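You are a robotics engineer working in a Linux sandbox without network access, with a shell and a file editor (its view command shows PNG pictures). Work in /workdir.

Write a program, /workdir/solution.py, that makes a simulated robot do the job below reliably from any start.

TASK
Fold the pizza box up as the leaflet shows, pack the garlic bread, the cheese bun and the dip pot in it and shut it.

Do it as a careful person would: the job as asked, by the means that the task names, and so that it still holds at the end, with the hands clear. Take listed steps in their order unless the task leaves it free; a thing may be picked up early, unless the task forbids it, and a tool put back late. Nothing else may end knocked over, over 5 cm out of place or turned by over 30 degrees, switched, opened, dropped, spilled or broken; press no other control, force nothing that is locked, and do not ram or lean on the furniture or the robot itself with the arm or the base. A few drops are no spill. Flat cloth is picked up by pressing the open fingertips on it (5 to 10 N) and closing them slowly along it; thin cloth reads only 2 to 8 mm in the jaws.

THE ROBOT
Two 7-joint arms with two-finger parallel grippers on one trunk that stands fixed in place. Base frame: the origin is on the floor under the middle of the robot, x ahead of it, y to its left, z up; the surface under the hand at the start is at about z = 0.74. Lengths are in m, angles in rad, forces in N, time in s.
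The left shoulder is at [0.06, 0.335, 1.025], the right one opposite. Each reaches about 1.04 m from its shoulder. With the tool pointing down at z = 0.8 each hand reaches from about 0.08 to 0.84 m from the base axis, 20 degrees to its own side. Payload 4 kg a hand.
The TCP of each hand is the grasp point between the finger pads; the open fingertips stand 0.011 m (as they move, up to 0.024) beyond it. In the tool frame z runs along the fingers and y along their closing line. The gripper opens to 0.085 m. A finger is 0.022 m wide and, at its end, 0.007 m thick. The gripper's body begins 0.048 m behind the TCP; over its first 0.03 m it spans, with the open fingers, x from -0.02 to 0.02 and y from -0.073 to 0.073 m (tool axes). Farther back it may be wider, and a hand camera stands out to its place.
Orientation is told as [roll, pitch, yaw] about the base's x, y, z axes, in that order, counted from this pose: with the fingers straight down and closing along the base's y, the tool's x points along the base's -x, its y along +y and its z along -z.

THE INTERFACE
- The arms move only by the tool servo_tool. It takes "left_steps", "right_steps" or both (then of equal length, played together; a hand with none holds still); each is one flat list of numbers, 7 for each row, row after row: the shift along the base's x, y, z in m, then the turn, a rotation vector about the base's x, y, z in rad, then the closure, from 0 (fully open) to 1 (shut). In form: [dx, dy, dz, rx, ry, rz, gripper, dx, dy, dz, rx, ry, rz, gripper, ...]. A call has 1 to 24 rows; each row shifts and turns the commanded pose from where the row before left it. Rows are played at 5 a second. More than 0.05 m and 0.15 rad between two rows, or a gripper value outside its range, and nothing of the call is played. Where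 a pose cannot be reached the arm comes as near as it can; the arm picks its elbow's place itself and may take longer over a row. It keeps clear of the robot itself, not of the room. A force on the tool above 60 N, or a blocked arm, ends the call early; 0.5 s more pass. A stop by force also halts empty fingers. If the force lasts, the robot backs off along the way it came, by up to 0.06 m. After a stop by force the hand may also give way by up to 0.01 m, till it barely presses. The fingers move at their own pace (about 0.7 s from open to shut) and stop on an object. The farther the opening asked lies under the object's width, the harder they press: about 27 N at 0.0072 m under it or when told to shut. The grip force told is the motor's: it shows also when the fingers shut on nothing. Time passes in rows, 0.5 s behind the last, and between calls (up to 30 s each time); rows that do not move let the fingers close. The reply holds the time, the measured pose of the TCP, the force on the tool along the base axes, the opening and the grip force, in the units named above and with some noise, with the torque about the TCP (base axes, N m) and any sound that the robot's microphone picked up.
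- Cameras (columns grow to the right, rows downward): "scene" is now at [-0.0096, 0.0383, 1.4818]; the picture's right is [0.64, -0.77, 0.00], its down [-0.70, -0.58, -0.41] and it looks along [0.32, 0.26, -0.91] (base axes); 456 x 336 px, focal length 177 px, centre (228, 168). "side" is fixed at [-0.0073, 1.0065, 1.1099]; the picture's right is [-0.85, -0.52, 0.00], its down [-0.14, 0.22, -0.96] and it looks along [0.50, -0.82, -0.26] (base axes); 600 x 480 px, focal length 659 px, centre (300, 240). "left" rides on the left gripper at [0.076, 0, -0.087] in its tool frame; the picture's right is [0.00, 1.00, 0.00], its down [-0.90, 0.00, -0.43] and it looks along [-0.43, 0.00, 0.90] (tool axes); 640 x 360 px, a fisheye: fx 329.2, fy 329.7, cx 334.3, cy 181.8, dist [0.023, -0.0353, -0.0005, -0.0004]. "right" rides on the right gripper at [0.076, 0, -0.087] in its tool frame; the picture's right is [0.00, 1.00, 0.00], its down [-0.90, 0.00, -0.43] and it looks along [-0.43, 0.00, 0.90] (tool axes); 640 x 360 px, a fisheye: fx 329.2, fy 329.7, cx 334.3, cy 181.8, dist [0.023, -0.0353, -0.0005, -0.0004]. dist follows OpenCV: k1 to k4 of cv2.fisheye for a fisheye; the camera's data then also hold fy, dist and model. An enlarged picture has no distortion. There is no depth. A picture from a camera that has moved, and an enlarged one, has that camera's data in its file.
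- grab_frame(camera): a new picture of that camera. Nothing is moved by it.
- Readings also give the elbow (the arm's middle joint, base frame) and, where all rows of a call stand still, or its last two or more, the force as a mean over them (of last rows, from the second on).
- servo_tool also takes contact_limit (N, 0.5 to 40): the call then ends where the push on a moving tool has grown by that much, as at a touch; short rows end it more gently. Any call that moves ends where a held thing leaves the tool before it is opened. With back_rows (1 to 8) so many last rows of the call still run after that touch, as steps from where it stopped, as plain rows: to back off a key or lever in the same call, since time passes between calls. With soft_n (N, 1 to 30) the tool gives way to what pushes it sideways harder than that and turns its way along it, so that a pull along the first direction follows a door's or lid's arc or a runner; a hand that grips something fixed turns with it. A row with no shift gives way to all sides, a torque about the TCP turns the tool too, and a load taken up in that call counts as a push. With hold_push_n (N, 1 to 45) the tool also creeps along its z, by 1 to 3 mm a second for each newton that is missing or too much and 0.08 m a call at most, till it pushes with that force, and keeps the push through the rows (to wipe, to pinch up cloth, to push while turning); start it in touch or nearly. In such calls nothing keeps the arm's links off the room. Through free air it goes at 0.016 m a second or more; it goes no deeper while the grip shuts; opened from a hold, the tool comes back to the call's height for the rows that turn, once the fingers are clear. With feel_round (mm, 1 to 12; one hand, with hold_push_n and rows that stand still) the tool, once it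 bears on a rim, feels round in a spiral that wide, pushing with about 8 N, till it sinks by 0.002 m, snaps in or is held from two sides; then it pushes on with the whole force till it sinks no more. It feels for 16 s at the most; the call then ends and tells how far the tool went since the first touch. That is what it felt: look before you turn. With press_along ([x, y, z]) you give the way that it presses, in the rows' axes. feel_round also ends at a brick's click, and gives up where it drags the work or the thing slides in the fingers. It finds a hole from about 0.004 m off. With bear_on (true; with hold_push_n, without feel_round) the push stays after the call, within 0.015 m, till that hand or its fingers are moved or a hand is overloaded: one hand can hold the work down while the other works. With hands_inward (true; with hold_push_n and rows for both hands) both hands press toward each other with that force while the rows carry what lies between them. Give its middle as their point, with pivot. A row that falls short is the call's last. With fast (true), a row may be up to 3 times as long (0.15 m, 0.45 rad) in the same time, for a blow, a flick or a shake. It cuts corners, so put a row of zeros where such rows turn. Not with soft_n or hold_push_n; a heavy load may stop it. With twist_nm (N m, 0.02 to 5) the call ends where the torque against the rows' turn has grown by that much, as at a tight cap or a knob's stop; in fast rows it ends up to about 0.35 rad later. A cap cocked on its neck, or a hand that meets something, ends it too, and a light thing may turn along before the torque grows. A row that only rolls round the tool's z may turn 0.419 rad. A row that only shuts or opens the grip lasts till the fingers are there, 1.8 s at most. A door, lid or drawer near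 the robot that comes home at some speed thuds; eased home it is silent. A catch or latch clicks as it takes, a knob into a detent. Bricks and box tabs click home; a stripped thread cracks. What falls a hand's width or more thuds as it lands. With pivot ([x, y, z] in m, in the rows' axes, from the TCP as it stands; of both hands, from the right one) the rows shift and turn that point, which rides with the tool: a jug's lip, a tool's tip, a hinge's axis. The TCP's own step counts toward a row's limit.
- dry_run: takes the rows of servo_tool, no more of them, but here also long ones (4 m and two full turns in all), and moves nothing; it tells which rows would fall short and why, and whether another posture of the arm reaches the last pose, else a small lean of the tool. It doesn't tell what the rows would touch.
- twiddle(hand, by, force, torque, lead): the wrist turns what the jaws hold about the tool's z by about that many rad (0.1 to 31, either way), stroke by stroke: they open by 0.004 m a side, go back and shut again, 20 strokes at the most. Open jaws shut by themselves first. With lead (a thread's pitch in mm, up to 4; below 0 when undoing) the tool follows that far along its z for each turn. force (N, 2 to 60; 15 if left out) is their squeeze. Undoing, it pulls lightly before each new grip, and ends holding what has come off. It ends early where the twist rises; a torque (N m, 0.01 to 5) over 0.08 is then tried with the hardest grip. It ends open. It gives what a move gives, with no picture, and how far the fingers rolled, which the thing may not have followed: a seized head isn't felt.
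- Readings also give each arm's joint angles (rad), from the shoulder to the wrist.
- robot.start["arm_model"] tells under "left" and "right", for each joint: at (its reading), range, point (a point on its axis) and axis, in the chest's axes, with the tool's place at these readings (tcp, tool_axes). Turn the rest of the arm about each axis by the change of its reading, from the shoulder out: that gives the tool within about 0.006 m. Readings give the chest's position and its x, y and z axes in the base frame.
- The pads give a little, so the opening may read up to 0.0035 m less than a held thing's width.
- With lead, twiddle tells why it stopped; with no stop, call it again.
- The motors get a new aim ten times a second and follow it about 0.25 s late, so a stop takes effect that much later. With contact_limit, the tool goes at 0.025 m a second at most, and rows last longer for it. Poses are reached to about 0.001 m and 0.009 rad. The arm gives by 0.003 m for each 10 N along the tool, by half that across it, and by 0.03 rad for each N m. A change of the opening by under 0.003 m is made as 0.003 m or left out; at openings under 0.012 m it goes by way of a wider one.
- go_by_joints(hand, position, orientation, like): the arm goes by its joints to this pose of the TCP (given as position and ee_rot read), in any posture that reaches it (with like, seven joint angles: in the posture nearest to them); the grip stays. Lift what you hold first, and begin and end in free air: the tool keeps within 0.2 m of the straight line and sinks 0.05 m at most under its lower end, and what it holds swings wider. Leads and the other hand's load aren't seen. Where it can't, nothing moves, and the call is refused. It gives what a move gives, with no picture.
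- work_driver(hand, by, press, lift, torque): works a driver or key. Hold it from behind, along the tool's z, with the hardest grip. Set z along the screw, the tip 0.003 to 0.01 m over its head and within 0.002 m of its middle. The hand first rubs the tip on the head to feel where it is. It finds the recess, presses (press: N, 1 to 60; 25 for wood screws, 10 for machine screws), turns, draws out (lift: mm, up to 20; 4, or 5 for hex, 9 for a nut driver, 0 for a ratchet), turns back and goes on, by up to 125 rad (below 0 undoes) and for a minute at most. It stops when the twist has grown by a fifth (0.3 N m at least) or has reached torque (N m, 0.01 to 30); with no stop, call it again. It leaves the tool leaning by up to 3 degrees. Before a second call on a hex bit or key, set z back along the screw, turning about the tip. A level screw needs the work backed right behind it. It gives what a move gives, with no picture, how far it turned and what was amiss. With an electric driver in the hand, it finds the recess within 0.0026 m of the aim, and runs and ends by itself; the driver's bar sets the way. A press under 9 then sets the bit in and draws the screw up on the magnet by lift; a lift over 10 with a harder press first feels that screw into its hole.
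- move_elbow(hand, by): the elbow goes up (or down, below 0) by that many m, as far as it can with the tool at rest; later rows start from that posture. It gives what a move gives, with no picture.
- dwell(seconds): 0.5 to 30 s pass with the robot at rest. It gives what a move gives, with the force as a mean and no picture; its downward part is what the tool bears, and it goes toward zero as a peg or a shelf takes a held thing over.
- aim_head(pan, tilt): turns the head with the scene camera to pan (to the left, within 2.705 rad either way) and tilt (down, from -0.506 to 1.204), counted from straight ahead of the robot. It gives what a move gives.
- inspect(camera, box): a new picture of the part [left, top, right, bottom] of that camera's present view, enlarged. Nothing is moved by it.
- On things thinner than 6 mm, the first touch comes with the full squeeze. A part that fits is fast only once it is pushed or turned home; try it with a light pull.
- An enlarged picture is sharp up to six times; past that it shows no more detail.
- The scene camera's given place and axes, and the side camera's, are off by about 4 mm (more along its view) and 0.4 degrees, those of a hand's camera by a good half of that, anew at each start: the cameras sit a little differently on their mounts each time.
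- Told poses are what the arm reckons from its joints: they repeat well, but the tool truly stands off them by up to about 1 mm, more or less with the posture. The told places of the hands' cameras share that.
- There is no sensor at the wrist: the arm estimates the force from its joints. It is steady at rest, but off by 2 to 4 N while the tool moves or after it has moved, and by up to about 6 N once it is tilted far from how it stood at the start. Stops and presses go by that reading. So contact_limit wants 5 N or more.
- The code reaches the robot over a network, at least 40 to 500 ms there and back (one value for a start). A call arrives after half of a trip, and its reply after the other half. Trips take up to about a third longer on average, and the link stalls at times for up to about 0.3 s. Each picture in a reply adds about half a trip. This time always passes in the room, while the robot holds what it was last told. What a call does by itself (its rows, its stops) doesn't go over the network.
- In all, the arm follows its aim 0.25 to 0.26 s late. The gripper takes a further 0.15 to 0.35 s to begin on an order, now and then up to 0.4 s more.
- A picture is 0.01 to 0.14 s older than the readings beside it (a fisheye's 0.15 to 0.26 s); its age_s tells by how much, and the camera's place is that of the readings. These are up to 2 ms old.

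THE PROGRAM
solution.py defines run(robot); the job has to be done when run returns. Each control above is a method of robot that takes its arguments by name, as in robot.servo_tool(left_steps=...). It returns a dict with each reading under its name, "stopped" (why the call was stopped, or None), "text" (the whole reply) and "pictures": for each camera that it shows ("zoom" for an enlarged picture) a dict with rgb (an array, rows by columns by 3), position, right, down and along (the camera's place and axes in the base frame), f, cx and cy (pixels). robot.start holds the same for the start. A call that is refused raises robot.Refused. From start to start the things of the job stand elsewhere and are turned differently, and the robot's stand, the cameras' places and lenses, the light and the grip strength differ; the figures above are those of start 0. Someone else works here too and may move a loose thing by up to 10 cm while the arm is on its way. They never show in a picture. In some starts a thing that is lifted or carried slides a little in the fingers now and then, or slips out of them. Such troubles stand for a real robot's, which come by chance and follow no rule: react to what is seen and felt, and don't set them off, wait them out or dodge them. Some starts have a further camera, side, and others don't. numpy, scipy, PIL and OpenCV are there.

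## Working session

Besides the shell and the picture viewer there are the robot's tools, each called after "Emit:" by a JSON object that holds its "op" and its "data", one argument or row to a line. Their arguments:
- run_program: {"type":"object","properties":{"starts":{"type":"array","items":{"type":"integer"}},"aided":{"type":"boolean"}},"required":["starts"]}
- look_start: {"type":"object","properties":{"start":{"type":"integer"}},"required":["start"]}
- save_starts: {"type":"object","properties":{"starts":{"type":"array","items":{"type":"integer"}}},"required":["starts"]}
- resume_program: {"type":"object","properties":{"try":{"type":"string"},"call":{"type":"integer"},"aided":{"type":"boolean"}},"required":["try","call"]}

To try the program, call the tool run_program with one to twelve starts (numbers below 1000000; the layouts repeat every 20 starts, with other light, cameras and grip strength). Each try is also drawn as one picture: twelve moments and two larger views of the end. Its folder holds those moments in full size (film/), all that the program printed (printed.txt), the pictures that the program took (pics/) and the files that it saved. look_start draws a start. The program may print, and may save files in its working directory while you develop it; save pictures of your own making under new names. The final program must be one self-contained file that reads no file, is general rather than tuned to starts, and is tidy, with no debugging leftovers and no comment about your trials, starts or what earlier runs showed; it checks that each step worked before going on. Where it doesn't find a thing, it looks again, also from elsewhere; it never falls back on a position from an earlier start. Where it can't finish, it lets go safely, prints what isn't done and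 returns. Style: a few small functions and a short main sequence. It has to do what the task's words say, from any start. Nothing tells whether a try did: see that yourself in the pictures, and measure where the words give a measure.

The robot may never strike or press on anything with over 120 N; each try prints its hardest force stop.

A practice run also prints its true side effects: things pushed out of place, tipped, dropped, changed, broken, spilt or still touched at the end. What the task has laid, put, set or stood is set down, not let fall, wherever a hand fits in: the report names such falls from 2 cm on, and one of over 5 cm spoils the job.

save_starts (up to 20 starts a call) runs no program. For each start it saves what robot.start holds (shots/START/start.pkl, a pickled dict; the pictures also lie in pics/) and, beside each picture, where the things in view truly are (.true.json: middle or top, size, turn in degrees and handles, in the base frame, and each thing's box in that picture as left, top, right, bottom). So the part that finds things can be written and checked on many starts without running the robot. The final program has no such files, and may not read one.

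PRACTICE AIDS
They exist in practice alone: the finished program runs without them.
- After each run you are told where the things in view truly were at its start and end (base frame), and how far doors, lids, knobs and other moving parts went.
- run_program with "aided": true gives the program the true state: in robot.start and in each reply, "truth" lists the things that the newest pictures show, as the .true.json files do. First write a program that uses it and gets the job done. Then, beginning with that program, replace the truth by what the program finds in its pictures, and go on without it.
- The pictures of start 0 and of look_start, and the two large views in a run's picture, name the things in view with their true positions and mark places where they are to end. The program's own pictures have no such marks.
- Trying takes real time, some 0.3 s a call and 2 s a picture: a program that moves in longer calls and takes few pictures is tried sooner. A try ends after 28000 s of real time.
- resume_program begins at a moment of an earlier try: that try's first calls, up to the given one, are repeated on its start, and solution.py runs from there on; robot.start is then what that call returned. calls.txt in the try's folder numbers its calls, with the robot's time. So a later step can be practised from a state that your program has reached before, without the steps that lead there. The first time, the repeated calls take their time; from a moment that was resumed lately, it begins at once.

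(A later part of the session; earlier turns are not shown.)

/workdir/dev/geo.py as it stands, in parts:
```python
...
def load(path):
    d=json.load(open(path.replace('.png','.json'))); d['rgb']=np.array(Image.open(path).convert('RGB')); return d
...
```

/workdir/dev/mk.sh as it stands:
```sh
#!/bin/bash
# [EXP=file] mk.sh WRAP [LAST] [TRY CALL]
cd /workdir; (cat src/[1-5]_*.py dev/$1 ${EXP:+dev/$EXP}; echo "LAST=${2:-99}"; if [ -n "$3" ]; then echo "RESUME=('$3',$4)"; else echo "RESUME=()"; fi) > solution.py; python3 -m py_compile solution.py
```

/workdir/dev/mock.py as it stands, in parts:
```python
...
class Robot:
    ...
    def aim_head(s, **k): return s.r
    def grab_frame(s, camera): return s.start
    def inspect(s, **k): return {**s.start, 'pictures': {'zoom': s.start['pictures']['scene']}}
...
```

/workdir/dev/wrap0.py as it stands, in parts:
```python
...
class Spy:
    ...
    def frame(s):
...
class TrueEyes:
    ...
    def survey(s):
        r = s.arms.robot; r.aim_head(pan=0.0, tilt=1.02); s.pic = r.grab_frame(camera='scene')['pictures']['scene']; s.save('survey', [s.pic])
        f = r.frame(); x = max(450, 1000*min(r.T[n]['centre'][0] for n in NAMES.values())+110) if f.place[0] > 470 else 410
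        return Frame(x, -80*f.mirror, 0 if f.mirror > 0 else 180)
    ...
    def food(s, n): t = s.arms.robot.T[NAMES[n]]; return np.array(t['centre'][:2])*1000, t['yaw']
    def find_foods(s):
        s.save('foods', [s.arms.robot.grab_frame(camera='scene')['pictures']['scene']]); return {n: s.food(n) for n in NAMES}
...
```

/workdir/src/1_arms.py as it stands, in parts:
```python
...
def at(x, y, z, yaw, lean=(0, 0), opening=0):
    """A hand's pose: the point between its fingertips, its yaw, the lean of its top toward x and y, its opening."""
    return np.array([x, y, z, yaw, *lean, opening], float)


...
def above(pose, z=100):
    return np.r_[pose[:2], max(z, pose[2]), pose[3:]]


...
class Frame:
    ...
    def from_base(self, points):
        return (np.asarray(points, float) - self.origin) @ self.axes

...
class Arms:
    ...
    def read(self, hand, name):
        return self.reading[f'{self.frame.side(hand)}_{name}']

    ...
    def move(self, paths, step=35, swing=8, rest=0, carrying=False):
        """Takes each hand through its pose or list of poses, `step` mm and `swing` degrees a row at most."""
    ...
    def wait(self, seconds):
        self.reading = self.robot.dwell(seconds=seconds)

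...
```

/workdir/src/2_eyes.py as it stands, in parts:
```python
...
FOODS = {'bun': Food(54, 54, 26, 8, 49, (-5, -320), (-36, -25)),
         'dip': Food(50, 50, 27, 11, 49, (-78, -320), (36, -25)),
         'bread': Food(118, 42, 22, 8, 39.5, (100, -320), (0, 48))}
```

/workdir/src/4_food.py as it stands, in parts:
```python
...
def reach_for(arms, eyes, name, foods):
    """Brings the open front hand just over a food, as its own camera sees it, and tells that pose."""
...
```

Emit:
{"op": "run_program", "data": {
  "starts": [13,0],
  "aided": true
}}

```text
start 13: the program ran to its end; ended at 291 s after 195 calls; force stops 0; side effects: garlic bread broken; dip pot broken; picture: runs/060_start13/film.png
truly, at the start (base frame, m): pizza box middle [0.601, -0.115, 0.741], turned 164.0 degrees; garlic bread middle [0.468, 0.137, 0.751], turned -71.0 degrees; pizza box inside top [0.6, -0.117, 0.743], turned 164.0 degrees; cheese bun middle [0.426, 0.003, 0.753], turned 141.0 degrees; dip pot middle [0.4, -0.163, 0.753], turned -101.0 degrees; pizza box right front ear middle [0.529, 0.021, 0.741], turned to -0.0 degrees (shut 90.0, open 0.0); pizza box inner wall middle [0.645, 0.044, 0.741], turned to 0.0 degrees (shut 90.0, open 0.0); pizza box right back ear middle [0.469, -0.193, 0.741], turned to 0.0 degrees (shut 90.0, open 0.0); pizza box wall top middle [0.638, 0.018, 0.741], turned to -0.0 degrees (shut 90.0, open 0.0); pizza box front wall middle [0.63, -0.009, 0.741], turned to -0.0 degrees (shut 90.0, open 0.0); pizza box right lid wing middle [0.449, -0.301, 0.741], turned to 0.0 degrees (shut 90.0, open 0.0); pizza box right side middle [0.499, -0.087, 0.741], turned to 0.0 degrees (shut 90.0, open 0.0); pizza box back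 wall middle [0.571, -0.222, 0.741], turned to -0.0 degrees (shut 90.0, open 0.0); pizza box lid middle [0.542, -0.324, 0.741], turned to 0.0 degrees (shut 90.0, open 0.0); pizza box left front ear middle [0.732, -0.036, 0.741], turned to -0.0 degrees (shut 90.0, open 0.0); pizza box lid flap middle [0.515, -0.421, 0.741], turned to 0.0 degrees (shut 90.0, open 0.0)
truly, at the end (base frame, m): pizza box middle [0.601, -0.115, 0.741], turned 164.0 degrees; garlic bread middle [0.469, 0.136, 0.751], turned -71.0 degrees; pizza box inside top [0.6, -0.117, 0.743], turned 164.0 degrees; cheese bun middle [0.426, 0.003, 0.753], turned 141.0 degrees; dip pot middle [0.401, -0.162, 0.753], turned -101.0 degrees; pizza box right back ear middle [0.469, -0.193, 0.741], turned to 0.0 degrees (shut 90.0, open 0.0); pizza box right side middle [0.499, -0.087, 0.741], turned to 0.0 degrees (shut 90.0, open 0.0); pizza box right lid wing middle [0.449, -0.301, 0.741], turned to 0.0 degrees (shut 90.0, open 0.0); pizza box back wall middle [0.571, -0.222, 0.741], turned to -0.0 degrees (shut 90.0, open 0.0); pizza box lid middle [0.542, -0.324, 0.741], turned to 0.0 degrees (shut 90.0, open 0.0); pizza box right front ear middle [0.529, 0.021, 0.741], turned to -0.0 degrees (shut 90.0, open 0.0); pizza box lid flap middle [0.515, -0.421, 0.741], turned to 0.0 degrees (shut 90.0, open 0.0); pizza box front wall middle [0.63, -0.009, 0.741], turned to -0.0 degrees (shut 90.0, open 0.0); pizza box left back ear middle [0.673, -0.25, 0.741], turned to 0.0 degrees (shut 90.0, open 0.0); pizza box wall top middle [0.638, 0.018, 0.741], turned to -0.0 degrees (shut 90.0, open 0.0); pizza box left lid wing middle [0.634, -0.352, 0.741], turned to 0.0 degrees (shut 90.0, open 0.0)
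truly, parts that move: pizza box right front ear turns from 90 (shut) to 0 (open) degrees: -0 at the start, -0 to -0 on the way, -0 at the end; pizza box inner wall turns from 90 (shut) to 0 (open) degrees: 0 at the start, 0 to 0 on the way, 0 at the end; pizza box right back ear turns from 90 (shut) to 0 (open) degrees: 0 at the start, 0 to 0 on the way, 0 at the end; pizza box wall top turns from 90 (shut) to 0 (open) degrees: -0 at the start, -0 to -0 on the way, -0 at the end; pizza box front wall turns from 90 (shut) to 0 (open) degrees: -0 at the start, -0 to -0 on the way, -0 at the end; pizza box right lid wing turns from 90 (shut) to 0 (open) degrees: 0 at the start, 0 to 0 on the way, 0 at the end; pizza box right side turns from 90 (shut) to 0 (open) degrees: 0 at the start, 0 to 0 on the way, 0 at the end; pizza box back wall turns from 90 (shut) to 0 (open) degrees: -0 at the start, -0 to -0 on the way, -0 at the end
bread 40 40.4 [1.2, 1.0, 0.4, 1.5] 1.2@23 1.3@23 1.0@24 1.4@11 
bread 39 38.0 [1.7, 2.5, 2.3, 1.8] 2.3@23 2.4@23 2.2@23 2.7@11 
bread 38 38.4 [1.6, 1.9, 2.2, 2.1] 1.7@25 1.1@24 1.4@24 2.1@11 
   ! 53 stopped in row 1 (left hand): the held thing left the tool
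bread 37 37.6 [14.8, 0.8, 0.9, 0.3] 1.1@25 1.1@24 0.9@24 1.2@11 
   ! 70 stopped in row 1 (left hand): the held thing left the tool
bread 36 35.2 [1.4, 1.7, 1.3, 1.3] 2.6@24 2.0@24 2.1@24 1.9@11 
bread 35 34.0 [2.8, 2.9, 3.4, 3.3] 2.9@24 2.7@24 2.9@24 3.4@11 
dip 49 48.8 [0.0, 0.0, 0.0, 0.0] 0.1@13 0.5@13 0.1@13 0.0@13 
dip 48 48.4 [1.3, 2.2, 1.2, 1.4] 1.8@28 1.7@27 1.3@27 1.5@14 
   ! 118 stopped in row 8 (left hand): the held thing left the tool
dip 47 47.2 [0.0, 0.0, 0.1, 0.0] 0.1@13 0.1@13 0.1@13 0.0@13 
dip 46 46.4 [0.5, 0.4, 0.2, 0.2] 0.5@27 0.5@28 0.2@27 0.1@14 
   ! 145 heard: crack | stopped in row 8 (left hand): the held thing left the tool
dip 45 45.2 [2.1, 2.2, 2.2, 2.6] 2.6@26 2.7@27 2.2@26 2.1@14 heard: crack
dip 44 44.8 [2.8, 3.1, 3.4, 3.2] 3.3@27 2.9@27 2.7@27 2.6@14 
   ! 172 stopped in row 8 (left hand): the held thing left the tool
dip 43 44.8 [5.2, 5.0, 5.4, 5.6] 4.9@26 4.9@25 4.9@26 5.4@14 
dip 42 44.0 [8.9, 9.0, 8.9, 9.0] 9.1@26 9.0@26 8.8@28 9.0@14

start 0: the program ran to its end; ended at 236 s after 197 calls; force stops 0; side effects: none; picture: runs/060_start0/film.png
truly, at the start (base frame, m): pizza box middle [0.465, 0.181, 0.741], turned -19.0 degrees; garlic bread middle [0.289, 0.276, 0.751], turned -94.0 degrees; pizza box inside top [0.466, 0.183, 0.743], turned -19.0 degrees; cheese bun middle [0.244, 0.143, 0.753], turned -46.0 degrees; dip pot middle [0.306, -0.038, 0.753], turned 166.0 degrees; pizza box lid flap middle [0.569, 0.481, 0.741], turned to 0.0 degrees (shut 90.0, open 0.0); pizza box left lid wing middle [0.447, 0.42, 0.741], turned to 0.0 degrees (shut 90.0, open 0.0); pizza box lid middle [0.536, 0.386, 0.741], turned to 0.0 degrees (shut 90.0, open 0.0); pizza box right lid wing middle [0.627, 0.357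, 0.741], turned to 0.0 degrees (shut 90.0, open 0.0); pizza box inner wall middle [0.411, 0.025, 0.741], turned to 0.0 degrees (shut 90.0, open 0.0); pizza box wall top middle [0.42, 0.051, 0.741], turned to -0.0 degrees (shut 90.0, open 0.0); pizza box front wall middle [0.429, 0.076, 0.741], turned to -0.0 degrees (shut 90.0, open 0.0); pizza box left front ear middle [0.329, 0.109, 0.741], turned to -0.0 degrees (shut 90.0, open 0.0); pizza box back wall middle [0.501, 0.286, 0.741], turned to -0.0 degrees (shut 90.0, open 0.0); pizza box left back ear middle [0.402, 0.32, 0.741], turned to 0.0 degrees (shut 90.0, open 0.0); pizza box right front ear middle [0.528, 0.04, 0.741], turned to -0.0 degrees (shut 90.0, open 0.0)
truly, at the end (base frame, m): pizza box middle [0.465, 0.181, 0.741], turned -19.0 degrees; garlic bread middle [0.272, 0.274, 0.761], turned -94.0 degrees; pizza box inside top [0.466, 0.183, 0.743], turned -19.0 degrees; cheese bun middle [0.244, 0.143, 0.753], turned -46.0 degrees; dip pot middle [0.308, -0.037, 0.753], turned 169.0 degrees; pizza box inner wall middle [0.411, 0.025, 0.741], turned to 0.0 degrees (shut 90.0, open 0.0); pizza box wall top middle [0.42, 0.051, 0.741], turned to -0.0 degrees (shut 90.0, open 0.0); pizza box left front ear middle [0.329, 0.109, 0.741], turned to -0.0 degrees (shut 90.0, open 0.0); pizza box front wall middle [0.429, 0.076, 0.741], turned to -0.0 degrees (shut 90.0, open 0.0); pizza box right front ear middle [0.528, 0.04, 0.741], turned to -0.0 degrees (shut 90.0, open 0.0); pizza box left lid wing middle [0.447, 0.42, 0.741], turned to 0.0 degrees (shut 90.0, open 0.0); pizza box lid middle [0.536, 0.386, 0.741], turned to 0.0 degrees (shut 90.0, open 0.0); pizza box left side middle [0.365, 0.216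, 0.741], turned to 0.0 degrees (shut 90.0, open 0.0); pizza box left back ear middle [0.402, 0.32, 0.741], turned to 0.0 degrees (shut 90.0, open 0.0); pizza box lid flap middle [0.569, 0.481, 0.741], turned to 0.0 degrees (shut 90.0, open 0.0); pizza box back wall middle [0.501, 0.286, 0.741], turned to -0.0 degrees (shut 90.0, open 0.0)
truly, parts that move: pizza box lid flap turns from 90 (shut) to 0 (open) degrees: 0 at the start, 0 to 0 on the way, 0 at the end; pizza box left lid wing turns from 90 (shut) to 0 (open) degrees: 0 at the start, 0 to 0 on the way, 0 at the end; pizza box lid turns from 90 (shut) to 0 (open) degrees: 0 at the start, 0 to 0 on the way, 0 at the end; pizza box right lid wing turns from 90 (shut) to 0 (open) degrees: 0 at the start, 0 to 0 on the way, 0 at the end; pizza box inner wall turns from 90 (shut) to 0 (open) degrees: 0 at the start, 0 to 0 on the way, 0 at the end; pizza box wall top turns from 90 (shut) to 0 (open) degrees: -0 at the start, -0 to -0 on the way, -0 at the end; pizza box front wall turns from 90 (shut) to 0 (open) degrees: -0 at the start, -0 to -0 on the way, -0 at the end; pizza box left front ear turns from 90 (shut) to 0 (open) degrees: -0 at the start, -0 to -0 on the way, -0 at the end
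   ! 19 stopped in row 1 (right hand): the held thing left the tool
bread 40 40.3 [0.7, 0.5, 0.7, 1.4] 0.6@24 0.9@22 0.4@22 0.9@11 
   ! 31 stopped in row 1 (right hand): the held thing left the tool
bread 39 39.7 [0.9, 1.2, 1.5, 1.7] 0.0@11 0.1@10 0.0@11 2.3@9 
bread 38 38.0 [0.0, 0.0, 0.1, 0.2] 0.1@21 0.1@21 0.1@21 0.1@21 
bread 37 37.2 [0.1, 0.1, 0.1, 0.1] 0.0@21 0.1@21 0.0@21 0.0@21 
bread 36 35.9 [0.1, 0.0, 0.0, 0.0] 0.0@21 0.1@21 0.1@21 0.1@21 
bread 35 35.3 [0.0, 0.1, 0.1, 0.0] 0.2@21 0.0@21 0.0@21 0.0@21 
dip 49 49.1 [0.1, 0.0, 0.0, 0.1] 0.0@14 0.1@13 0.0@13 0.0@13 
dip 48 48.3 [0.6, 1.2, 1.0, 0.7] 1.1@27 1.0@27 0.7@27 1.4@14 
   ! 122 stopped in row 8 (right hand): the held thing left the tool
dip 47 48.3 [22.6, 1.5, 0.0, 2.2] 2.9@27 2.8@27 2.8@27 3.4@14 
dip 46 48.1 [4.4, 4.8, 4.5, 4.9] 4.5@27 4.2@27 4.6@26 4.3@14 
dip 45 47.7 [6.6, 6.3, 6.9, 7.0] 6.5@28 6.4@28 6.9@27 6.5@14 
dip 44 47.3 [9.2, 9.6, 9.4, 9.9] 9.2@28 9.6@27 9.8@28 9.3@14 
dip 43 47.3 [11.7, 11.6, 11.4, 11.7] 11.4@26 11.5@26 11.3@27 11.5@14 
dip 42 46.8 [14.5, 15.0, 13.8, 15.2] 14.6@26 14.4@26 15.1@26 14.5@14
```

```bash
cd /workdir && f() { awk -v a=$2 -v b=$3 '$1>=a && $1<=b' runs/$1/log.txt | awk -F'|' -v c=$4 '{n=split($3,x,"]"); print $1, $c, (c==2? x[n]:"")}' | sed -E 's/q\[[^]]*\]//' | cut -c1-150; echo; }; f 060_start13 50 58 2; f 060_start13 116 121 2;  f 060_start13 143 148 2; f 060_start0 120 127 3; f 060_start0 16 38 3
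```

```text
50 dwell 73.7   [468.4 137.4 770.6] F[ 0.3 -0.2 -1.2] w37.6/-1.0 g0.8    
51 dwell 75.2   [468.4 137.4 770.6] F[ 0.3 -0.1 -1.1] w37.6/-1.0 g0.9    
52 dwell 76.6   [468.4 137.4 770.6] F[ 0.3 -0.1 -1.1] w37.6/-1.0 g0.3    
53 servo 77.6   [467.7 136.4 781.2] F[-0.7 -0.4  0.4] w37.6/37.0 g1.2    stopped in row 1 (left hand): the held thing left the tool; the commanded pos
54 servo 78.7   [468.5 136.8 784.2] F[ 1.   0.2 -1.9] w37.6/37.0 g1.1    
55 servo 80.0   [467.9  97.  783.7] F[-0.1 -0.2 -0.9] w37.6/37.0 g1.1    
56 servo 81.3   [467.9 136.4 783.6] F[ 0.4  0.  -1.3] w37.6/37.0 g0.9    
57 servo 82.5   [468.1 137.2 770.3] F[1. 0. 1.] w37.6/37.0 g1.2    
58 servo 84.2   [468.1 137.1 768.9] F[ 0.   0.1 -0.3] w52.8/52.0 g0.1    

116 servo 170.9   [ 400.6 -163.4  800.2] F[ 0.  -0.5  0.5] w72.4/72.0 g0.1    
117 servo 172.6   [ 400.6 -163.   765.8] F[ 0.   0.7 -0.1] w72.4/72.0 g0.0    
118 servo 175.7   [ 400.8 -163.3  771.9] F[ 0.5  0.8 -1. ] w47.6/47.0 g0.2    stopped in row 8 (left hand): the held thing left the tool; the commande
119 servo 176.8   [ 400.8 -163.3  771.8] F[ 0.5  0.9 -1. ] w47.2/47.0 g0.0    
120 dwell 178.2   [ 400.8 -163.3  771.9] F[ 0.5  0.8 -0.9] w47.2/-1.0 g0.0    
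121 dwell 179.5   [ 400.8 -163.3  771.8] F[ 0.4  0.8 -0.9] w47.2/-1.0 g0.1    

143 servo 212.5   [ 399.9 -161.7  800. ] F[-0.5  1.  -1.1] w72.4/72.0 g0.2    
144 servo 214.2   [ 400.3 -162.4  766.6] F[1.  0.5 0.7] w72.4/72.0 g0.1    
145 servo 217.5   [ 399.7 -162.   773. ] F[ 0.8  1.9 -0.2] w47.2/45.0 g0.1    stopped in row 8 (left hand): the held thing left the tool; the commande
146 servo 218.7   [ 399.7 -162.   773. ] F[ 0.8  1.8 -0.2] w45.2/45.0 g2.1    
147 dwell 220.1   [ 399.7 -162.   773. ] F[ 0.9  1.9 -0.2] w45.2/-1.0 g2.2    
148 dwell 221.5   [ 399.7 -162.   773. ] F[ 0.8  1.9 -0.2] w45.2/-1.0 g2.2    

120 servo 146.1   [307.1 -37.9 800.5] F[0.4 0.6 0.9] w72.5/72.0 g0.1   
121 servo 147.6   [307.  -38.  765.8] F[ 1.8 -0.7  0.5] w72.5/72.0 g0.0   
122 servo 150.4   [307.2 -38.1 772.2] F[ 1.2 -0.9 -0.4] w56.5/47.0 g0.1  stopped in row 8 (right hand): the held thing left the tool; the commanded po
123 servo 151.2   [307.1 -38.1 772.7] F[ 1.1 -1.   0.6] w46.4/47.0 g22.6   
124 dwell 152.4   [307.1 -38.1 772.7] F[ 1.2 -0.9 -0.5] w48.3/-1.0 g1.5   
125 dwell 153.5   [307.1 -38.2 771.9] F[0.7 0.  0.7] w56.5/-1.0 g0.0   
126 dwell 154.7   [307.1 -37.9 772.8] F[ 0.4 -1.4  0.5] w48.3/-1.0 g2.2   
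127 servo 155.5   [306.9 -37.5 785.5] F[ 0.9 -0.1 -0.4] w48.1/47.0 g2.9   

16 servo 25.9   [288.9 275.6 783.2] F[ 1.   0.1 -0.3] w40.3/40.0 g0.6   
17 servo 26.9   [289.2 315.  783.2] F[ 0.5 -0.2 -0.7] w40.3/40.0 g0.9   
18 servo 28.0   [288.4 276.  783.4] F[-0.2 -0.1  0.5] w40.3/40.0 g0.4   
19 servo 29.1   [288.9 275.8 770.5] F[1.3 0.9 1.5] w40.3/40.0 g1.3  stopped in row 1 (right hand): the held thing left the tool; the commanded pose is
20 servo 29.9   [288.9 275.8 770.5] F[1.3 0.7 1.3] w40.3/40.0 g0.9   
21 servo 31.4   [288.9 275.9 768.2] F[1.4 0.1 2.8] w55.2/55.0 g0.0   
22 servo 32.6   [288.8 275.8 804.8] F[ 0.5 -0.1 -1.1] w55.2/55.0 g0.1   
24 servo 34.1   [288.7 275.8 802.8] F[1.  1.2 1.5] w64.5/64.0 g0.1   
25 servo 35.6   [289.3 275.9 765.4] F[ 0.1 -1.5  3.5] w64.5/64.0 g0.0   
26 servo 37.8   [289.  275.8 770.7] F[ 0.8 -1.1 -0.8] w39.7/39.0 g0.9   
27 dwell 39.0   [289.  275.8 770.7] F[ 0.8 -1.  -0.6] w39.7/-1.0 g1.2   
28 dwell 40.1   [289.  275.8 770.7] F[ 0.9 -0.8 -0.6] w39.7/-1.0 g1.5   
29 dwell 41.3   [289.  275.8 770.7] F[ 0.9 -0.9 -0.6] w39.7/-1.0 g1.7   
30 servo 42.2   [289.1 275.6 783.8] F[ 2.3 -0.3  0.4] w39.9/39.0 g0.0   
31 servo 42.8   [288.3 291.2 784.1] F[ 1.5 -0.9  0.6] w39.3/39.0 g0.2  stopped in row 1 (right hand): the held thing left the tool; the commanded pose
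32 servo 43.9   [288.9 315.4 783.4] F[ 1.4 -2.1  2.2] w39.3/39.0 g0.1   
33 servo 45.0   [289.1 275.1 783.8] F[ 1.4  2.  -0.2] w39.3/39.0 g0.0   
34 servo 45.8   [289.3 277.1 779.4] F[-1.7 -2.8 13.7] w40.3/39.0 g2.3   
35 servo 47.3   [288.9 276.  767.8] F[ 1.5 -0.1 -0.7] w54.0/54.0 g0.0   
36 servo 48.3   [288.9 275.6 805.2] F[0.1 0.5 0. ] w54.0/54.0 g0.0   
38 servo 50.4   [271.7 273.9 802.6] F[ 0.  -0.4  2.1] w64.0/64.0 g0.1   
```

```bash
cd /workdir && cat > dev/x1.py <<'E'
def experiment(arms, eyes):
    r = arms.robot
    arms.move({'lid': at(0, 420, 240, 90, opening=85), 'front': at(0, -420, 240, -90, opening=85)})
    arms.frame = eyes.survey()
    def watch(tag, n):
        t0 = arms.reading['clock']; out = [f"{1000*arms.read('front','opening'):.1f}/{arms.read('front','grasp_force'):.0f}"]
        for _ in range(n):
            a = r._r.inspect(camera='right', box=[0, 0, 60, 40])
            if 'right_opening' not in a: print(a['text']); return
            out.append(f"{1000*a['right_opening']:.1f}/{a['right_grasp_force']:.0f}")
        print(tag, f"{a['clock']-t0:.1f}s", *out)
    for name, asks in (('dip', (47.5, 47, 47, 46.5, 46, 45)), ('bread', (39, 38, 37, 36))):
        foods = eyes.find_foods()
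        grip = reach_for(arms, eyes, name, foods)
        arms.move({'front': grip}); grip[2] = FOODS[name].grip_height; arms.move({'front': grip}, step=10)
        for opening in asks:
            grip[6] = opening; arms.move({'front': grip}); watch(f'{name} {opening}', 18)
            grip[6] = 62; arms.move({'front': grip}, rest=3)
        arms.move({'front': above(grip, 45)})
E
EXP=x1.py dev/mk.sh wrap0.py 99
```

```text
(no output)
```

Emit:
{"op": "run_program", "data": {
  "starts": [0],
  "aided": true
}}

```text
start 0: the program ran to its end; ended at 56 s after 46 calls; force stops 0; side effects: none; picture: runs/061_start0/film.png
truly, at the start (base frame, m): pizza box middle [0.465, 0.181, 0.741], turned -19.0 degrees; garlic bread middle [0.289, 0.276, 0.751], turned -94.0 degrees; pizza box inside top [0.466, 0.183, 0.743], turned -19.0 degrees; cheese bun middle [0.244, 0.143, 0.753], turned -46.0 degrees; dip pot middle [0.306, -0.038, 0.753], turned 166.0 degrees; pizza box lid flap middle [0.569, 0.481, 0.741], turned to 0.0 degrees (shut 90.0, open 0.0); pizza box left lid wing middle [0.447, 0.42, 0.741], turned to 0.0 degrees (shut 90.0, open 0.0); pizza box lid middle [0.536, 0.386, 0.741], turned to 0.0 degrees (shut 90.0, open 0.0); pizza box right lid wing middle [0.627, 0.357, 0.741], turned to 0.0 degrees (shut 90.0, open 0.0); pizza box inner wall middle [0.411, 0.025, 0.741], turned to 0.0 degrees (shut 90.0, open 0.0); pizza box wall top middle [0.42, 0.051, 0.741], turned to -0.0 degrees (shut 90.0, open 0.0); pizza box front wall middle [0.429, 0.076, 0.741], turned to -0.0 degrees (shut 90.0, open 0.0); pizza box left front ear middle [0.329, 0.109, 0.741], turned to -0.0 degrees (shut 90.0, open 0.0); pizza box back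 wall middle [0.501, 0.286, 0.741], turned to -0.0 degrees (shut 90.0, open 0.0); pizza box left back ear middle [0.402, 0.32, 0.741], turned to 0.0 degrees (shut 90.0, open 0.0); pizza box right front ear middle [0.528, 0.04, 0.741], turned to -0.0 degrees (shut 90.0, open 0.0)
truly, at the end (base frame, m): pizza box middle [0.465, 0.181, 0.741], turned -19.0 degrees; garlic bread middle [0.289, 0.277, 0.751], turned -94.0 degrees; pizza box inside top [0.466, 0.183, 0.743], turned -19.0 degrees; cheese bun middle [0.244, 0.143, 0.753], turned -46.0 degrees; dip pot middle [0.308, -0.038, 0.753], turned 168.0 degrees; pizza box left side middle [0.365, 0.216, 0.741], turned to 0.0 degrees (shut 90.0, open 0.0); pizza box left back ear middle [0.402, 0.32, 0.741], turned to 0.0 degrees (shut 90.0, open 0.0); pizza box left front ear middle [0.329, 0.109, 0.741], turned to -0.0 degrees (shut 90.0, open 0.0); pizza box back wall middle [0.501, 0.286, 0.741], turned to -0.0 degrees (shut 90.0, open 0.0); pizza box left lid wing middle [0.447, 0.42, 0.741], turned to 0.0 degrees (shut 90.0, open 0.0); pizza box front wall middle [0.429, 0.076, 0.741], turned to -0.0 degrees (shut 90.0, open 0.0); pizza box lid middle [0.536, 0.386, 0.741], turned to 0.0 degrees (shut 90.0, open 0.0); pizza box wall top middle [0.42, 0.051, 0.741], turned to -0.0 degrees (shut 90.0, open 0.0); pizza box lid flap middle [0.569, 0.481, 0.741], turned to 0.0 degrees (shut 90.0, open 0.0); pizza box inner wall middle [0.411, 0.025, 0.741], turned to 0.0 degrees (shut 90.0, open 0.0); pizza box right side middle [0.565, 0.147, 0.741], turned to 0.0 degrees (shut 90.0, open 0.0)
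truly, parts that move: pizza box lid flap turns from 90 (shut) to 0 (open) degrees: 0 at the start, 0 to 0 on the way, 0 at the end; pizza box left lid wing turns from 90 (shut) to 0 (open) degrees: 0 at the start, 0 to 0 on the way, 0 at the end; pizza box lid turns from 90 (shut) to 0 (open) degrees: 0 at the start, 0 to 0 on the way, 0 at the end; pizza box right lid wing turns from 90 (shut) to 0 (open) degrees: 0 at the start, 0 to 0 on the way, 0 at the end; pizza box inner wall turns from 90 (shut) to 0 (open) degrees: 0 at the start, 0 to 0 on the way, 0 at the end; pizza box wall top turns from 90 (shut) to 0 (open) degrees: -0 at the start, -0 to -0 on the way, -0 at the end; pizza box front wall turns from 90 (shut) to 0 (open) degrees: -0 at the start, -0 to -0 on the way, -0 at the end; pizza box left front ear turns from 90 (shut) to 0 (open) degrees: -0 at the start, -0 to -0 on the way, -0 at the end
1.29 times; it has an f, cx and cy of its own
1.29 times; it has an f, cx and cy of its own
1.29 times; it has an f, cx and cy of its own
1.29 times; it has an f, cx and cy of its own
1.29 times; it has an f, cx and cy of its own
1.29 times; it has an f, cx and cy of its own
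1.29 times; it has an f, cx and cy of its own
1.29 times; it has an f, cx and cy of its own
1.29 times; it has an f, cx and cy of its own
1.29 times; it has an f, cx and cy of its own
```

```bash
cd /workdir && cat > dev/x1.py <<'E'
def experiment(arms, eyes):
    r = arms.robot
    arms.move({'lid': at(0, 420, 240, 90, opening=85), 'front': at(0, -420, 240, -90, opening=85)})
    arms.frame = eyes.survey()
    print([k for k in r._r.grab_frame(camera='right') if 'right' in k], [k for k in r._r.dry_run(right_steps=[0]*7)])
    t = r._r.aim_head(pan=0.0, tilt=1.02)['clock']; print('aim', r._r.aim_head(pan=0.0, tilt=1.02)['clock']-t)
    def watch(tag, n):
        t0 = arms.reading['clock']; out = [f"{1000*arms.read('front','opening'):.1f}/{arms.read('front','grasp_force'):.0f}"]
        for _ in range(n):
            a = r._r.aim_head(pan=0.0, tilt=1.02)
            out.append(f"{1000*a['right_opening']:.1f}/{a['right_grasp_force']:.0f}")
        print(tag, f"{a['clock']-t0:.1f}s", *out)
    for name, asks in (('dip', (47.5, 47, 47, 46.5, 46, 45)), ('bread', (39, 38, 37, 36))):
        foods = eyes.find_foods()
        grip = reach_for(arms, eyes, name, foods)
        arms.move({'front': grip}); grip[2] = FOODS[name].grip_height; arms.move({'front': grip}, step=10)
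        for opening in asks:
            grip[6] = opening; arms.move({'front': grip}); watch(f'{name} {opening}', 10)
            grip[6] = 62; arms.move({'front': grip}, rest=3)
        arms.move({'front': above(grip, 45)})
E
EXP=x1.py dev/mk.sh wrap0.py 99
```

```text
(no output)
```

Emit:
{"op": "run_program", "data": {
  "starts": [0],
  "aided": true
}}

```text
start 0: the program ran to its end; ended at 171 s after 140 calls; force stops 0; side effects: none; picture: runs/062_start0/film.png
truly, at the start (base frame, m): pizza box middle [0.465, 0.181, 0.741], turned -19.0 degrees; garlic bread middle [0.289, 0.276, 0.751], turned -94.0 degrees; pizza box inside top [0.466, 0.183, 0.743], turned -19.0 degrees; cheese bun middle [0.244, 0.143, 0.753], turned -46.0 degrees; dip pot middle [0.306, -0.038, 0.753], turned 166.0 degrees; pizza box lid flap middle [0.569, 0.481, 0.741], turned to 0.0 degrees (shut 90.0, open 0.0); pizza box left lid wing middle [0.447, 0.42, 0.741], turned to 0.0 degrees (shut 90.0, open 0.0); pizza box lid middle [0.536, 0.386, 0.741], turned to 0.0 degrees (shut 90.0, open 0.0); pizza box right lid wing middle [0.627, 0.357, 0.741], turned to 0.0 degrees (shut 90.0, open 0.0); pizza box inner wall middle [0.411, 0.025, 0.741], turned to 0.0 degrees (shut 90.0, open 0.0); pizza box wall top middle [0.42, 0.051, 0.741], turned to -0.0 degrees (shut 90.0, open 0.0); pizza box front wall middle [0.429, 0.076, 0.741], turned to -0.0 degrees (shut 90.0, open 0.0); pizza box left front ear middle [0.329, 0.109, 0.741], turned to -0.0 degrees (shut 90.0, open 0.0); pizza box back wall middle [0.501, 0.286, 0.741], turned to -0.0 degrees (shut 90.0, open 0.0); pizza box left back ear middle [0.402, 0.32, 0.741], turned to 0.0 degrees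 (shut 90.0, open 0.0); pizza box right front ear middle [0.528, 0.04, 0.741], turned to -0.0 degrees (shut 90.0, open 0.0)
truly, at the end (base frame, m): pizza box middle [0.465, 0.181, 0.741], turned -19.0 degrees; garlic bread middle [0.289, 0.277, 0.751], turned -94.0 degrees; pizza box inside top [0.466, 0.183, 0.743], turned -19.0 degrees; cheese bun middle [0.244, 0.143, 0.753], turned -46.0 degrees; dip pot middle [0.308, -0.038, 0.753], turned 168.0 degrees; pizza box left side middle [0.365, 0.216, 0.741], turned to 0.0 degrees (shut 90.0, open 0.0); pizza box left back ear middle [0.402, 0.32, 0.741], turned to 0.0 degrees (shut 90.0, open 0.0); pizza box left front ear middle [0.329, 0.109, 0.741], turned to -0.0 degrees (shut 90.0, open 0.0); pizza box back wall middle [0.501, 0.286, 0.741], turned to -0.0 degrees (shut 90.0, open 0.0); pizza box left lid wing middle [0.447, 0.42, 0.741], turned to 0.0 degrees (shut 90.0, open 0.0); pizza box front wall middle [0.429, 0.076, 0.741], turned to -0.0 degrees (shut 90.0, open 0.0); pizza box lid middle [0.536, 0.386, 0.741], turned to 0.0 degrees (shut 90.0, open 0.0); pizza box wall top middle [0.42, 0.051, 0.741], turned to -0.0 degrees (shut 90.0, open 0.0); pizza box lid flap middle [0.569, 0.481, 0.741], turned to 0.0 degrees (shut 90.0, open 0.0); pizza box inner wall middle [0.411, 0.025, 0.741], turned to 0.0 degrees (shut 90.0, open 0.0); pizza box right side middle [0.565, 0.147, 0.741], turned to 0.0 degrees (shut 90.0, open 0.0)
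truly, parts that move: pizza box lid flap turns from 90 (shut) to 0 (open) degrees: 0 at the start, 0 to 0 on the way, 0 at the end; pizza box left lid wing turns from 90 (shut) to 0 (open) degrees: 0 at the start, 0 to 0 on the way, 0 at the end; pizza box lid turns from 90 (shut) to 0 (open) degrees: 0 at the start, 0 to 0 on the way, 0 at the end; pizza box right lid wing turns from 90 (shut) to 0 (open) degrees: 0 at the start, 0 to 0 on the way, 0 at the end; pizza box inner wall turns from 90 (shut) to 0 (open) degrees: 0 at the start, 0 to 0 on the way, 0 at the end; pizza box wall top turns from 90 (shut) to 0 (open) degrees: -0 at the start, -0 to -0 on the way, -0 at the end; pizza box front wall turns from 90 (shut) to 0 (open) degrees: -0 at the start, -0 to -0 on the way, -0 at the end; pizza box left front ear turns from 90 (shut) to 0 (open) degrees: -0 at the start, -0 to -0 on the way, -0 at the end
[] ['stopped', 'text', 'every row is in reach', 'truth', 'pictures']
aim 1.1999999999999993
dip 47.5 11.5s 48.7/2 48.7/2 48.7/2 48.7/2 48.7/2 48.7/2 48.7/2 48.7/2 48.7/2 48.7/2 48.7/2
dip 47 11.4s 48.3/2 48.3/2 48.3/3 48.3/2 48.3/2 48.3/2 48.3/2 48.3/3 48.3/3 48.3/2 48.3/2
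dip 47 11.4s 48.3/2 48.3/3 48.3/2 48.3/3 48.3/2 48.3/3 48.3/2 48.3/2 48.3/2 48.3/2 48.3/3
dip 46.5 11.4s 48.1/4 48.1/4 48.1/4 48.1/4 48.1/4 48.1/4 48.1/4 48.1/4 48.1/4 48.1/4 48.1/4
dip 46 11.4s 48.1/5 48.1/5 48.1/5 48.1/5 48.1/5 48.1/5 48.1/5 48.1/5 48.1/5 48.1/5 48.1/5
dip 45 11.5s 47.7/7 47.7/7 47.7/7 47.7/7 47.7/7 47.7/7 47.7/7 47.7/7 47.7/7 47.7/7 47.7/7
bread 39 11.5s 39.7/1 33.6/10 39.3/1 39.3/1 39.3/1 39.3/1 39.3/1 39.3/2 39.3/1 39.3/1 39.3/2
bread 38 11.5s 38.9/2 38.9/2 38.9/2 38.9/1 38.9/2 38.9/2 38.9/2 38.9/1 38.9/2 38.9/1 38.9/2
bread 37 11.4s 37.6/3 38.0/2 38.0/3 38.0/2 38.0/2 38.0/2 38.0/3 38.0/2 38.0/2 38.0/3 38.0/1
bread 36 11.6s 36.7/3 37.2/3 37.2/4 37.2/3 37.2/3 37.2/3 37.2/3 37.2/3 37.2/3 37.2/3 37.2/3
```

```bash
cd /workdir && cat > dev/x1.py <<'E'
def experiment(arms, eyes):
    r = arms.robot
    arms.move({'lid': at(0, 420, 240, 90, opening=85), 'front': at(0, -420, 240, -90, opening=85)})
    arms.frame = eyes.survey(); D = []
    def watch(tag, n):
        a = f"{1000*arms.read('front','opening'):.1f}/{arms.read('front','grasp_force'):.0f}"; t0 = arms.reading['clock']
        F = [cv2.cvtColor(r._r.grab_frame(camera='right')['pictures']['right']['rgb'], cv2.COLOR_RGB2GRAY)[200:] for _ in range(n)]
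        arms.wait(0.5); D.append((tag, a, f"{1000*arms.read('front','opening'):.1f}/{arms.read('front','grasp_force'):.1f}", arms.reading['clock']-t0, F))
    for name, asks in (('dip', (48, 47.5, 47, 46.5, 46, 45)*2), ('bread', (39.5, 39, 38.5, 38, 37, 36)*2)):
        foods = eyes.find_foods()
        grip = reach_for(arms, eyes, name, foods)
        arms.move({'front': grip}); grip[2] = FOODS[name].grip_height; arms.move({'front': grip}, step=10)
        for opening in asks:
            grip[6] = opening+7; arms.move({'front': grip}, rest=3)
            grip[6] = opening; arms.move({'front': grip}); watch(f'{name} {opening}', 14)
        grip[6] += 15; arms.move({'front': grip}, rest=3); arms.move({'front': above(grip, 45)})
    pickle.dump(D, open('grips.pkl', 'wb'))
E
EXP=x1.py dev/mk.sh wrap0.py 99
```

```text
(no output)
```

Emit:
{"op": "run_program", "data": {
  "starts": [0],
  "aided": true
}}

```text
start 0: the program ran to its end; ended at 203 s after 426 calls; force stops 0; side effects: none; picture: runs/063_start0/film.png
truly, at the start (base frame, m): pizza box middle [0.465, 0.181, 0.741], turned -19.0 degrees; garlic bread middle [0.289, 0.276, 0.751], turned -94.0 degrees; pizza box inside top [0.466, 0.183, 0.743], turned -19.0 degrees; cheese bun middle [0.244, 0.143, 0.753], turned -46.0 degrees; dip pot middle [0.306, -0.038, 0.753], turned 166.0 degrees; pizza box lid flap middle [0.569, 0.481, 0.741], turned to 0.0 degrees (shut 90.0, open 0.0); pizza box left lid wing middle [0.447, 0.42, 0.741], turned to 0.0 degrees (shut 90.0, open 0.0); pizza box lid middle [0.536, 0.386, 0.741], turned to 0.0 degrees (shut 90.0, open 0.0); pizza box right lid wing middle [0.627, 0.357, 0.741], turned to 0.0 degrees (shut 90.0, open 0.0);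 pizza box inner wall middle [0.411, 0.025, 0.741], turned to 0.0 degrees (shut 90.0, open 0.0); pizza box wall top middle [0.42, 0.051, 0.741], turned to -0.0 degrees (shut 90.0, open 0.0); pizza box front wall middle [0.429, 0.076, 0.741], turned to -0.0 degrees (shut 90.0, open 0.0); pizza box left front ear middle [0.329, 0.109, 0.741], turned to -0.0 degrees (shut 90.0, open 0.0); pizza box back wall middle [0.501, 0.286, 0.741], turned to -0.0 degrees (shut 90.0, open 0.0); pizza box left back ear middle [0.402, 0.32, 0.741], turned to 0.0 degrees (shut 90.0, open 0.0); pizza box right front ear middle [0.528, 0.04, 0.741], turned to -0.0 degrees (shut 90.0, open 0.0)
truly, at the end (base frame, m): pizza box middle [0.465, 0.181, 0.741], turned -19.0 degrees; garlic bread middle [0.289, 0.278, 0.751], turned -94.0 degrees; pizza box inside top [0.466, 0.183, 0.743], turned -19.0 degrees; cheese bun middle [0.244, 0.143, 0.753], turned -46.0 degrees; dip pot middle [0.307, -0.038, 0.753], turned 169.0 degrees; pizza box left side middle [0.365, 0.216, 0.741], turned to 0.0 degrees (shut 90.0, open 0.0); pizza box left back ear middle [0.402, 0.32, 0.741], turned to 0.0 degrees (shut 90.0, open 0.0); pizza box left front ear middle [0.329, 0.109, 0.741], turned to -0.0 degrees (shut 90.0, open 0.0); pizza box back wall middle [0.501, 0.286, 0.741], turned to -0.0 degrees (shut 90.0, open 0.0); pizza box left lid wing middle [0.447, 0.42, 0.741], turned to 0.0 degrees (shut 90.0, open 0.0); pizza box front wall middle [0.429, 0.076, 0.741], turned to -0.0 degrees (shut 90.0, open 0.0); pizza box lid middle [0.536, 0.386, 0.741], turned to 0.0 degrees (shut 90.0, open 0.0); pizza box wall top middle [0.42, 0.051, 0.741], turned to -0.0 degrees (shut 90.0, open 0.0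); pizza box lid flap middle [0.569, 0.481, 0.741], turned to 0.0 degrees (shut 90.0, open 0.0); pizza box inner wall middle [0.411, 0.025, 0.741], turned to 0.0 degrees (shut 90.0, open 0.0); pizza box right side middle [0.565, 0.147, 0.741], turned to 0.0 degrees (shut 90.0, open 0.0)
truly, parts that move: pizza box lid flap turns from 90 (shut) to 0 (open) degrees: 0 at the start, 0 to 0 on the way, 0 at the end; pizza box left lid wing turns from 90 (shut) to 0 (open) degrees: 0 at the start, 0 to 0 on the way, 0 at the end; pizza box lid turns from 90 (shut) to 0 (open) degrees: 0 at the start, 0 to 0 on the way, 0 at the end; pizza box right lid wing turns from 90 (shut) to 0 (open) degrees: 0 at the start, 0 to 0 on the way, 0 at the end; pizza box inner wall turns from 90 (shut) to 0 (open) degrees: 0 at the start, 0 to 0 on the way, 0 at the end; pizza box wall top turns from 90 (shut) to 0 (open) degrees: -0 at the start, -0 to -0 on the way, -0 at the end; pizza box front wall turns from 90 (shut) to 0 (open) degrees: -0 at the start, -0 to -0 on the way, -0 at the end; pizza box left front ear turns from 90 (shut) to 0 (open) degrees: -0 at the start, -0 to -0 on the way, -0 at the end
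```

```bash
cd /workdir && python3 - <<'E'
import pickle,numpy as np,cv2
D=pickle.load(open('runs/063_start0/grips.pkl','rb'))
for tag,a,b,T,F in D:
    ref=cv2.GaussianBlur(F[-1],(5,5),0).astype(float)
    print(f'{tag:11s} {a:8s} {b:9s} {T:.1f}', ' '.join(f'{np.abs(cv2.GaussianBlur(f,(5,5),0)-ref).mean()*10:3.0f}' for f in F))
E
```

```text
dip 48      48.7/1   48.7/1.3  4.3  61  32  86  45  33  11  50  11   9  14 100  79  42   0
dip 47.5    48.7/2   48.7/2.3  4.4  49  17  62  25  34  40  33   9  28  23  45   9  60   0
dip 47      48.1/8   48.7/2.5  4.2 152  63  82 110  59 104 102 103 144 102 119  23 100   0
dip 46.5    48.3/4   48.3/4.1  4.3  11  34  84  20  11  52  21  13   9  38  35  35  27   0
dip 46      48.3/5   48.3/5.0  4.6 118  12 148  26  59  87  80 121  79 104  42 100  69   0
dip 45      48.1/8   48.1/6.9  4.2  95  34  80  14  97  47  95  49  45  40  11 109  59   0
dip 48      48.7/0   48.7/0.8  4.3  25  88  33  51  63  28  48  59  61  66  83  90 129   0
dip 47.5    48.7/1   48.3/1.9  4.3  10  36  10  25  80  71  20   9  32  20   9  28  88   0
dip 47      48.3/2   48.3/2.3  4.4  71 155 140  81 130 118 144  93 104 134  27 152  53   0
dip 46.5    48.1/4   48.1/4.4  4.3  27  15  27  22  23  12  45  13  13  16  39  21  39   0
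dip 46      48.1/4   48.1/4.2  4.2  41   9  60  82  24  78  29 112   9  17  20  51  34   0
dip 45      47.7/6   48.1/6.9  4.2  39  15   9  39  46  11  12  10  23  21  19  44  43   0
bread 39.5  39.9/1   39.9/1.4  4.4  17  24  20  63  32  56  24  32  12  56  25  55  10   0
bread 39    39.3/1   39.3/1.3  4.3  46  34  69  81  43  26   9  73  51  71 117  30  29   0
bread 38.5  38.9/2   39.3/1.8  4.3  49  41  23  66  44  47  23  69  44  68  24 119  35   0
bread 38    38.9/2   38.9/1.4  4.3  31  84  43  11  15  11  34  23  24  88  14  13  34   0
bread 37    37.6/3   38.0/2.0  4.5   9   9  58  19  38  36  17  76  73  29  10  12  31   0
bread 36    37.2/4   37.2/3.4  4.3  28  12  14  24  37   9   9  44  16   9  33  44  22   0
bread 39.5  37.6/0   40.3/1.0  4.3  77  71  54  17  49 128  31  48  36  51  49  24  68   0
bread 39    39.7/2   39.7/0.9  4.3  19  47  63  43  28  48  34  51  18  71  43  25  48   0
bread 38.5  39.3/2   39.3/1.2  4.3  52  64  44  58  47  40  39  21  50  55  56  10  74   0
bread 38    38.9/2   38.9/1.3  4.4  41  41   8  14  10  24  49  40  16  10  10  16  15   0
bread 37    37.6/3   37.6/2.7  4.2   9  46  76  12  64  13  34  17  31  13   9  32   9   0
bread 36    37.2/3   37.2/3.0  4.4 129  74  57 102  77  53  11  93  74  92 122  72  64   0
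```

```bash
cd /workdir && python3 - <<'E'
import pickle,numpy as np,cv2
D=pickle.load(open('runs/063_start0/grips.pkl','rb'))
def n(f):
    f=cv2.GaussianBlur(f,(5,5),0).astype(np.float32); return np.log(f+3)-np.log(f+3).mean()
for tag,a,b,T,F in D:
    ref=n(F[-1]); out=[]
    for f in F[:-1]:
        g=n(f); s=[]
        for x0,x1 in((150,290),(380,520)):
            m=cv2.matchTemplate(g[60:,x0-25:x1+25],ref[70:-10,x0:x1],cv2.TM_CCOEFF_NORMED); j,i=np.unravel_index(m.argmax(),m.shape)
            d=(m[j,i+1]-m[j,i-1])/(2*(2*m[j,i]-m[j,i+1]-m[j,i-1])) if 0<i<m.shape[1]-1 else 0
            s.append(i+d-25)
        out.append(s[1]-s[0])
    print(f'{tag:11s} {a:8s} {b:9s}', ' '.join(f'{v:4.1f}' if abs(v)>0.25 else '   .' for v in out))
cv2.imwrite('dev/t.png',np.vstack([D[2][4][-1],D[14][4][-1]]))
E
```

```text
dip 48      48.7/1   48.7/1.3     .    .    .    .    .    .    .    .    .    .    .    .    .
dip 47.5    48.7/2   48.7/2.3     .    .    .    .    .    .    .    .    .    .    .    .    .
dip 47      48.1/8   48.7/2.5  -3.1 -1.4 28.7  0.8    .    .    .    .    .    .    .    .    .
dip 46.5    48.3/4   48.3/4.1     .    .    .    .    .    .    .    .    .    .    .    .    .
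dip 46      48.3/5   48.3/5.0     .    .    .    .    .    .    .    .    .    .    .    .    .
dip 45      48.1/8   48.1/6.9     .    .    .    .    .    .    .    .    .    .    .    .    .
dip 48      48.7/0   48.7/0.8     .    .    .    .    .    .    .    .    .    .    .    .    .
dip 47.5    48.7/1   48.3/1.9     .    .    .    .    .    .    .    .    .    .    .    .    .
dip 47      48.3/2   48.3/2.3     .    .    .    .    .    .    .    .    .    .    .    .    .
dip 46.5    48.1/4   48.1/4.4     .    .    .    .    .    .    .    .    .    .    .    .    .
dip 46      48.1/4   48.1/4.2     .    .    .    .    .    .    .    .    .    .    .    .    .
dip 45      47.7/6   48.1/6.9     .    .    .    .    .    .    .    .    .    .    .    .    .
bread 39.5  39.9/1   39.9/1.4     .    .    .    .    .    .    .    .    .    .    .    .    .
bread 39    39.3/1   39.3/1.3     .    .    .    .    .    .    .    .    .    .    .    .    .
bread 38.5  38.9/2   39.3/1.8     .    .    .    .    .    .    .    .    .    .    .    .    .
bread 38    38.9/2   38.9/1.4     .    .    .    .    .    .    .    .    .    .    .    .    .
bread 37    37.6/3   38.0/2.0     .    .    .    .    .    .    .    .    .    .    .    .    .
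bread 36    37.2/4   37.2/3.4   1.0    .    .    .    .    .    .    .    .    .    .    .    .
bread 39.5  37.6/0   40.3/1.0  -8.0 29.0 18.8    . -7.5 -19.2 -1.0 -1.1    .    .    .    .    .
bread 39    39.7/2   39.7/0.9   0.4  0.4 -3.2 -2.2  3.8  7.9  7.8  1.9  0.5    .    .    .    .
bread 38.5  39.3/2   39.3/1.2     .    .    .    .    .    .    .    .    .    .    .    .    .
bread 38    38.9/2   38.9/1.3     .    .    .    .    .    .    .    .    .    .    .    .    .
bread 37    37.6/3   37.6/2.7     .    .    .    .    .    .    .    .    .    .    .    .    .
bread 36    37.2/3   37.2/3.0   0.3    .    .    .    .    .    .    .    .    .    .    .    .
```

```bash
cd /workdir && cat > dev/x1.py <<'E'
def experiment(arms, eyes):
    r = arms.robot; rng = np.random.default_rng(1)
    arms.move({'lid': at(0, 420, 240, 90, opening=85), 'front': at(0, -420, 240, -90, opening=85)})
    arms.frame = eyes.survey()
    for name, opening in (('dip', 45.5), ('bread', 34.5), ('bun', 45.5)):
        foods = eyes.find_foods()
        grip = reach_for(arms, eyes, name, foods)
        arms.move({'front': grip}); grip[2] = FOODS[name].grip_height; out = []
        for k in range(12):
            grip[:2] = arms.frame.from_base([*eyes.food(name)[0], 0])[:2]
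            g = grip + at(*rng.uniform(-3, 3, 2), 0, rng.uniform(-4, 4))
            arms.move({'front': g}, step=10, rest=2); g[6] = opening
            arms.move({'front': g}); f = [arms.read('front', 'grasp_force')]
            for _ in range(2): arms.move({'front': g}); f.append(arms.read('front', 'grasp_force'))
            out.append(f"{1000*arms.read('front','opening'):.1f}/{np.median(f):.1f}" + (f'!{max(f)}' if max(f) > np.median(f)+1.6 else ''))
            g[6] = grip[6]; arms.move({'front': g}, rest=2)
        print(name, *out, arms.heard); arms.move({'front': above(grip, 45)})
E
EXP=x1.py dev/mk.sh wrap0.py 99
```

```text
(no output)
```

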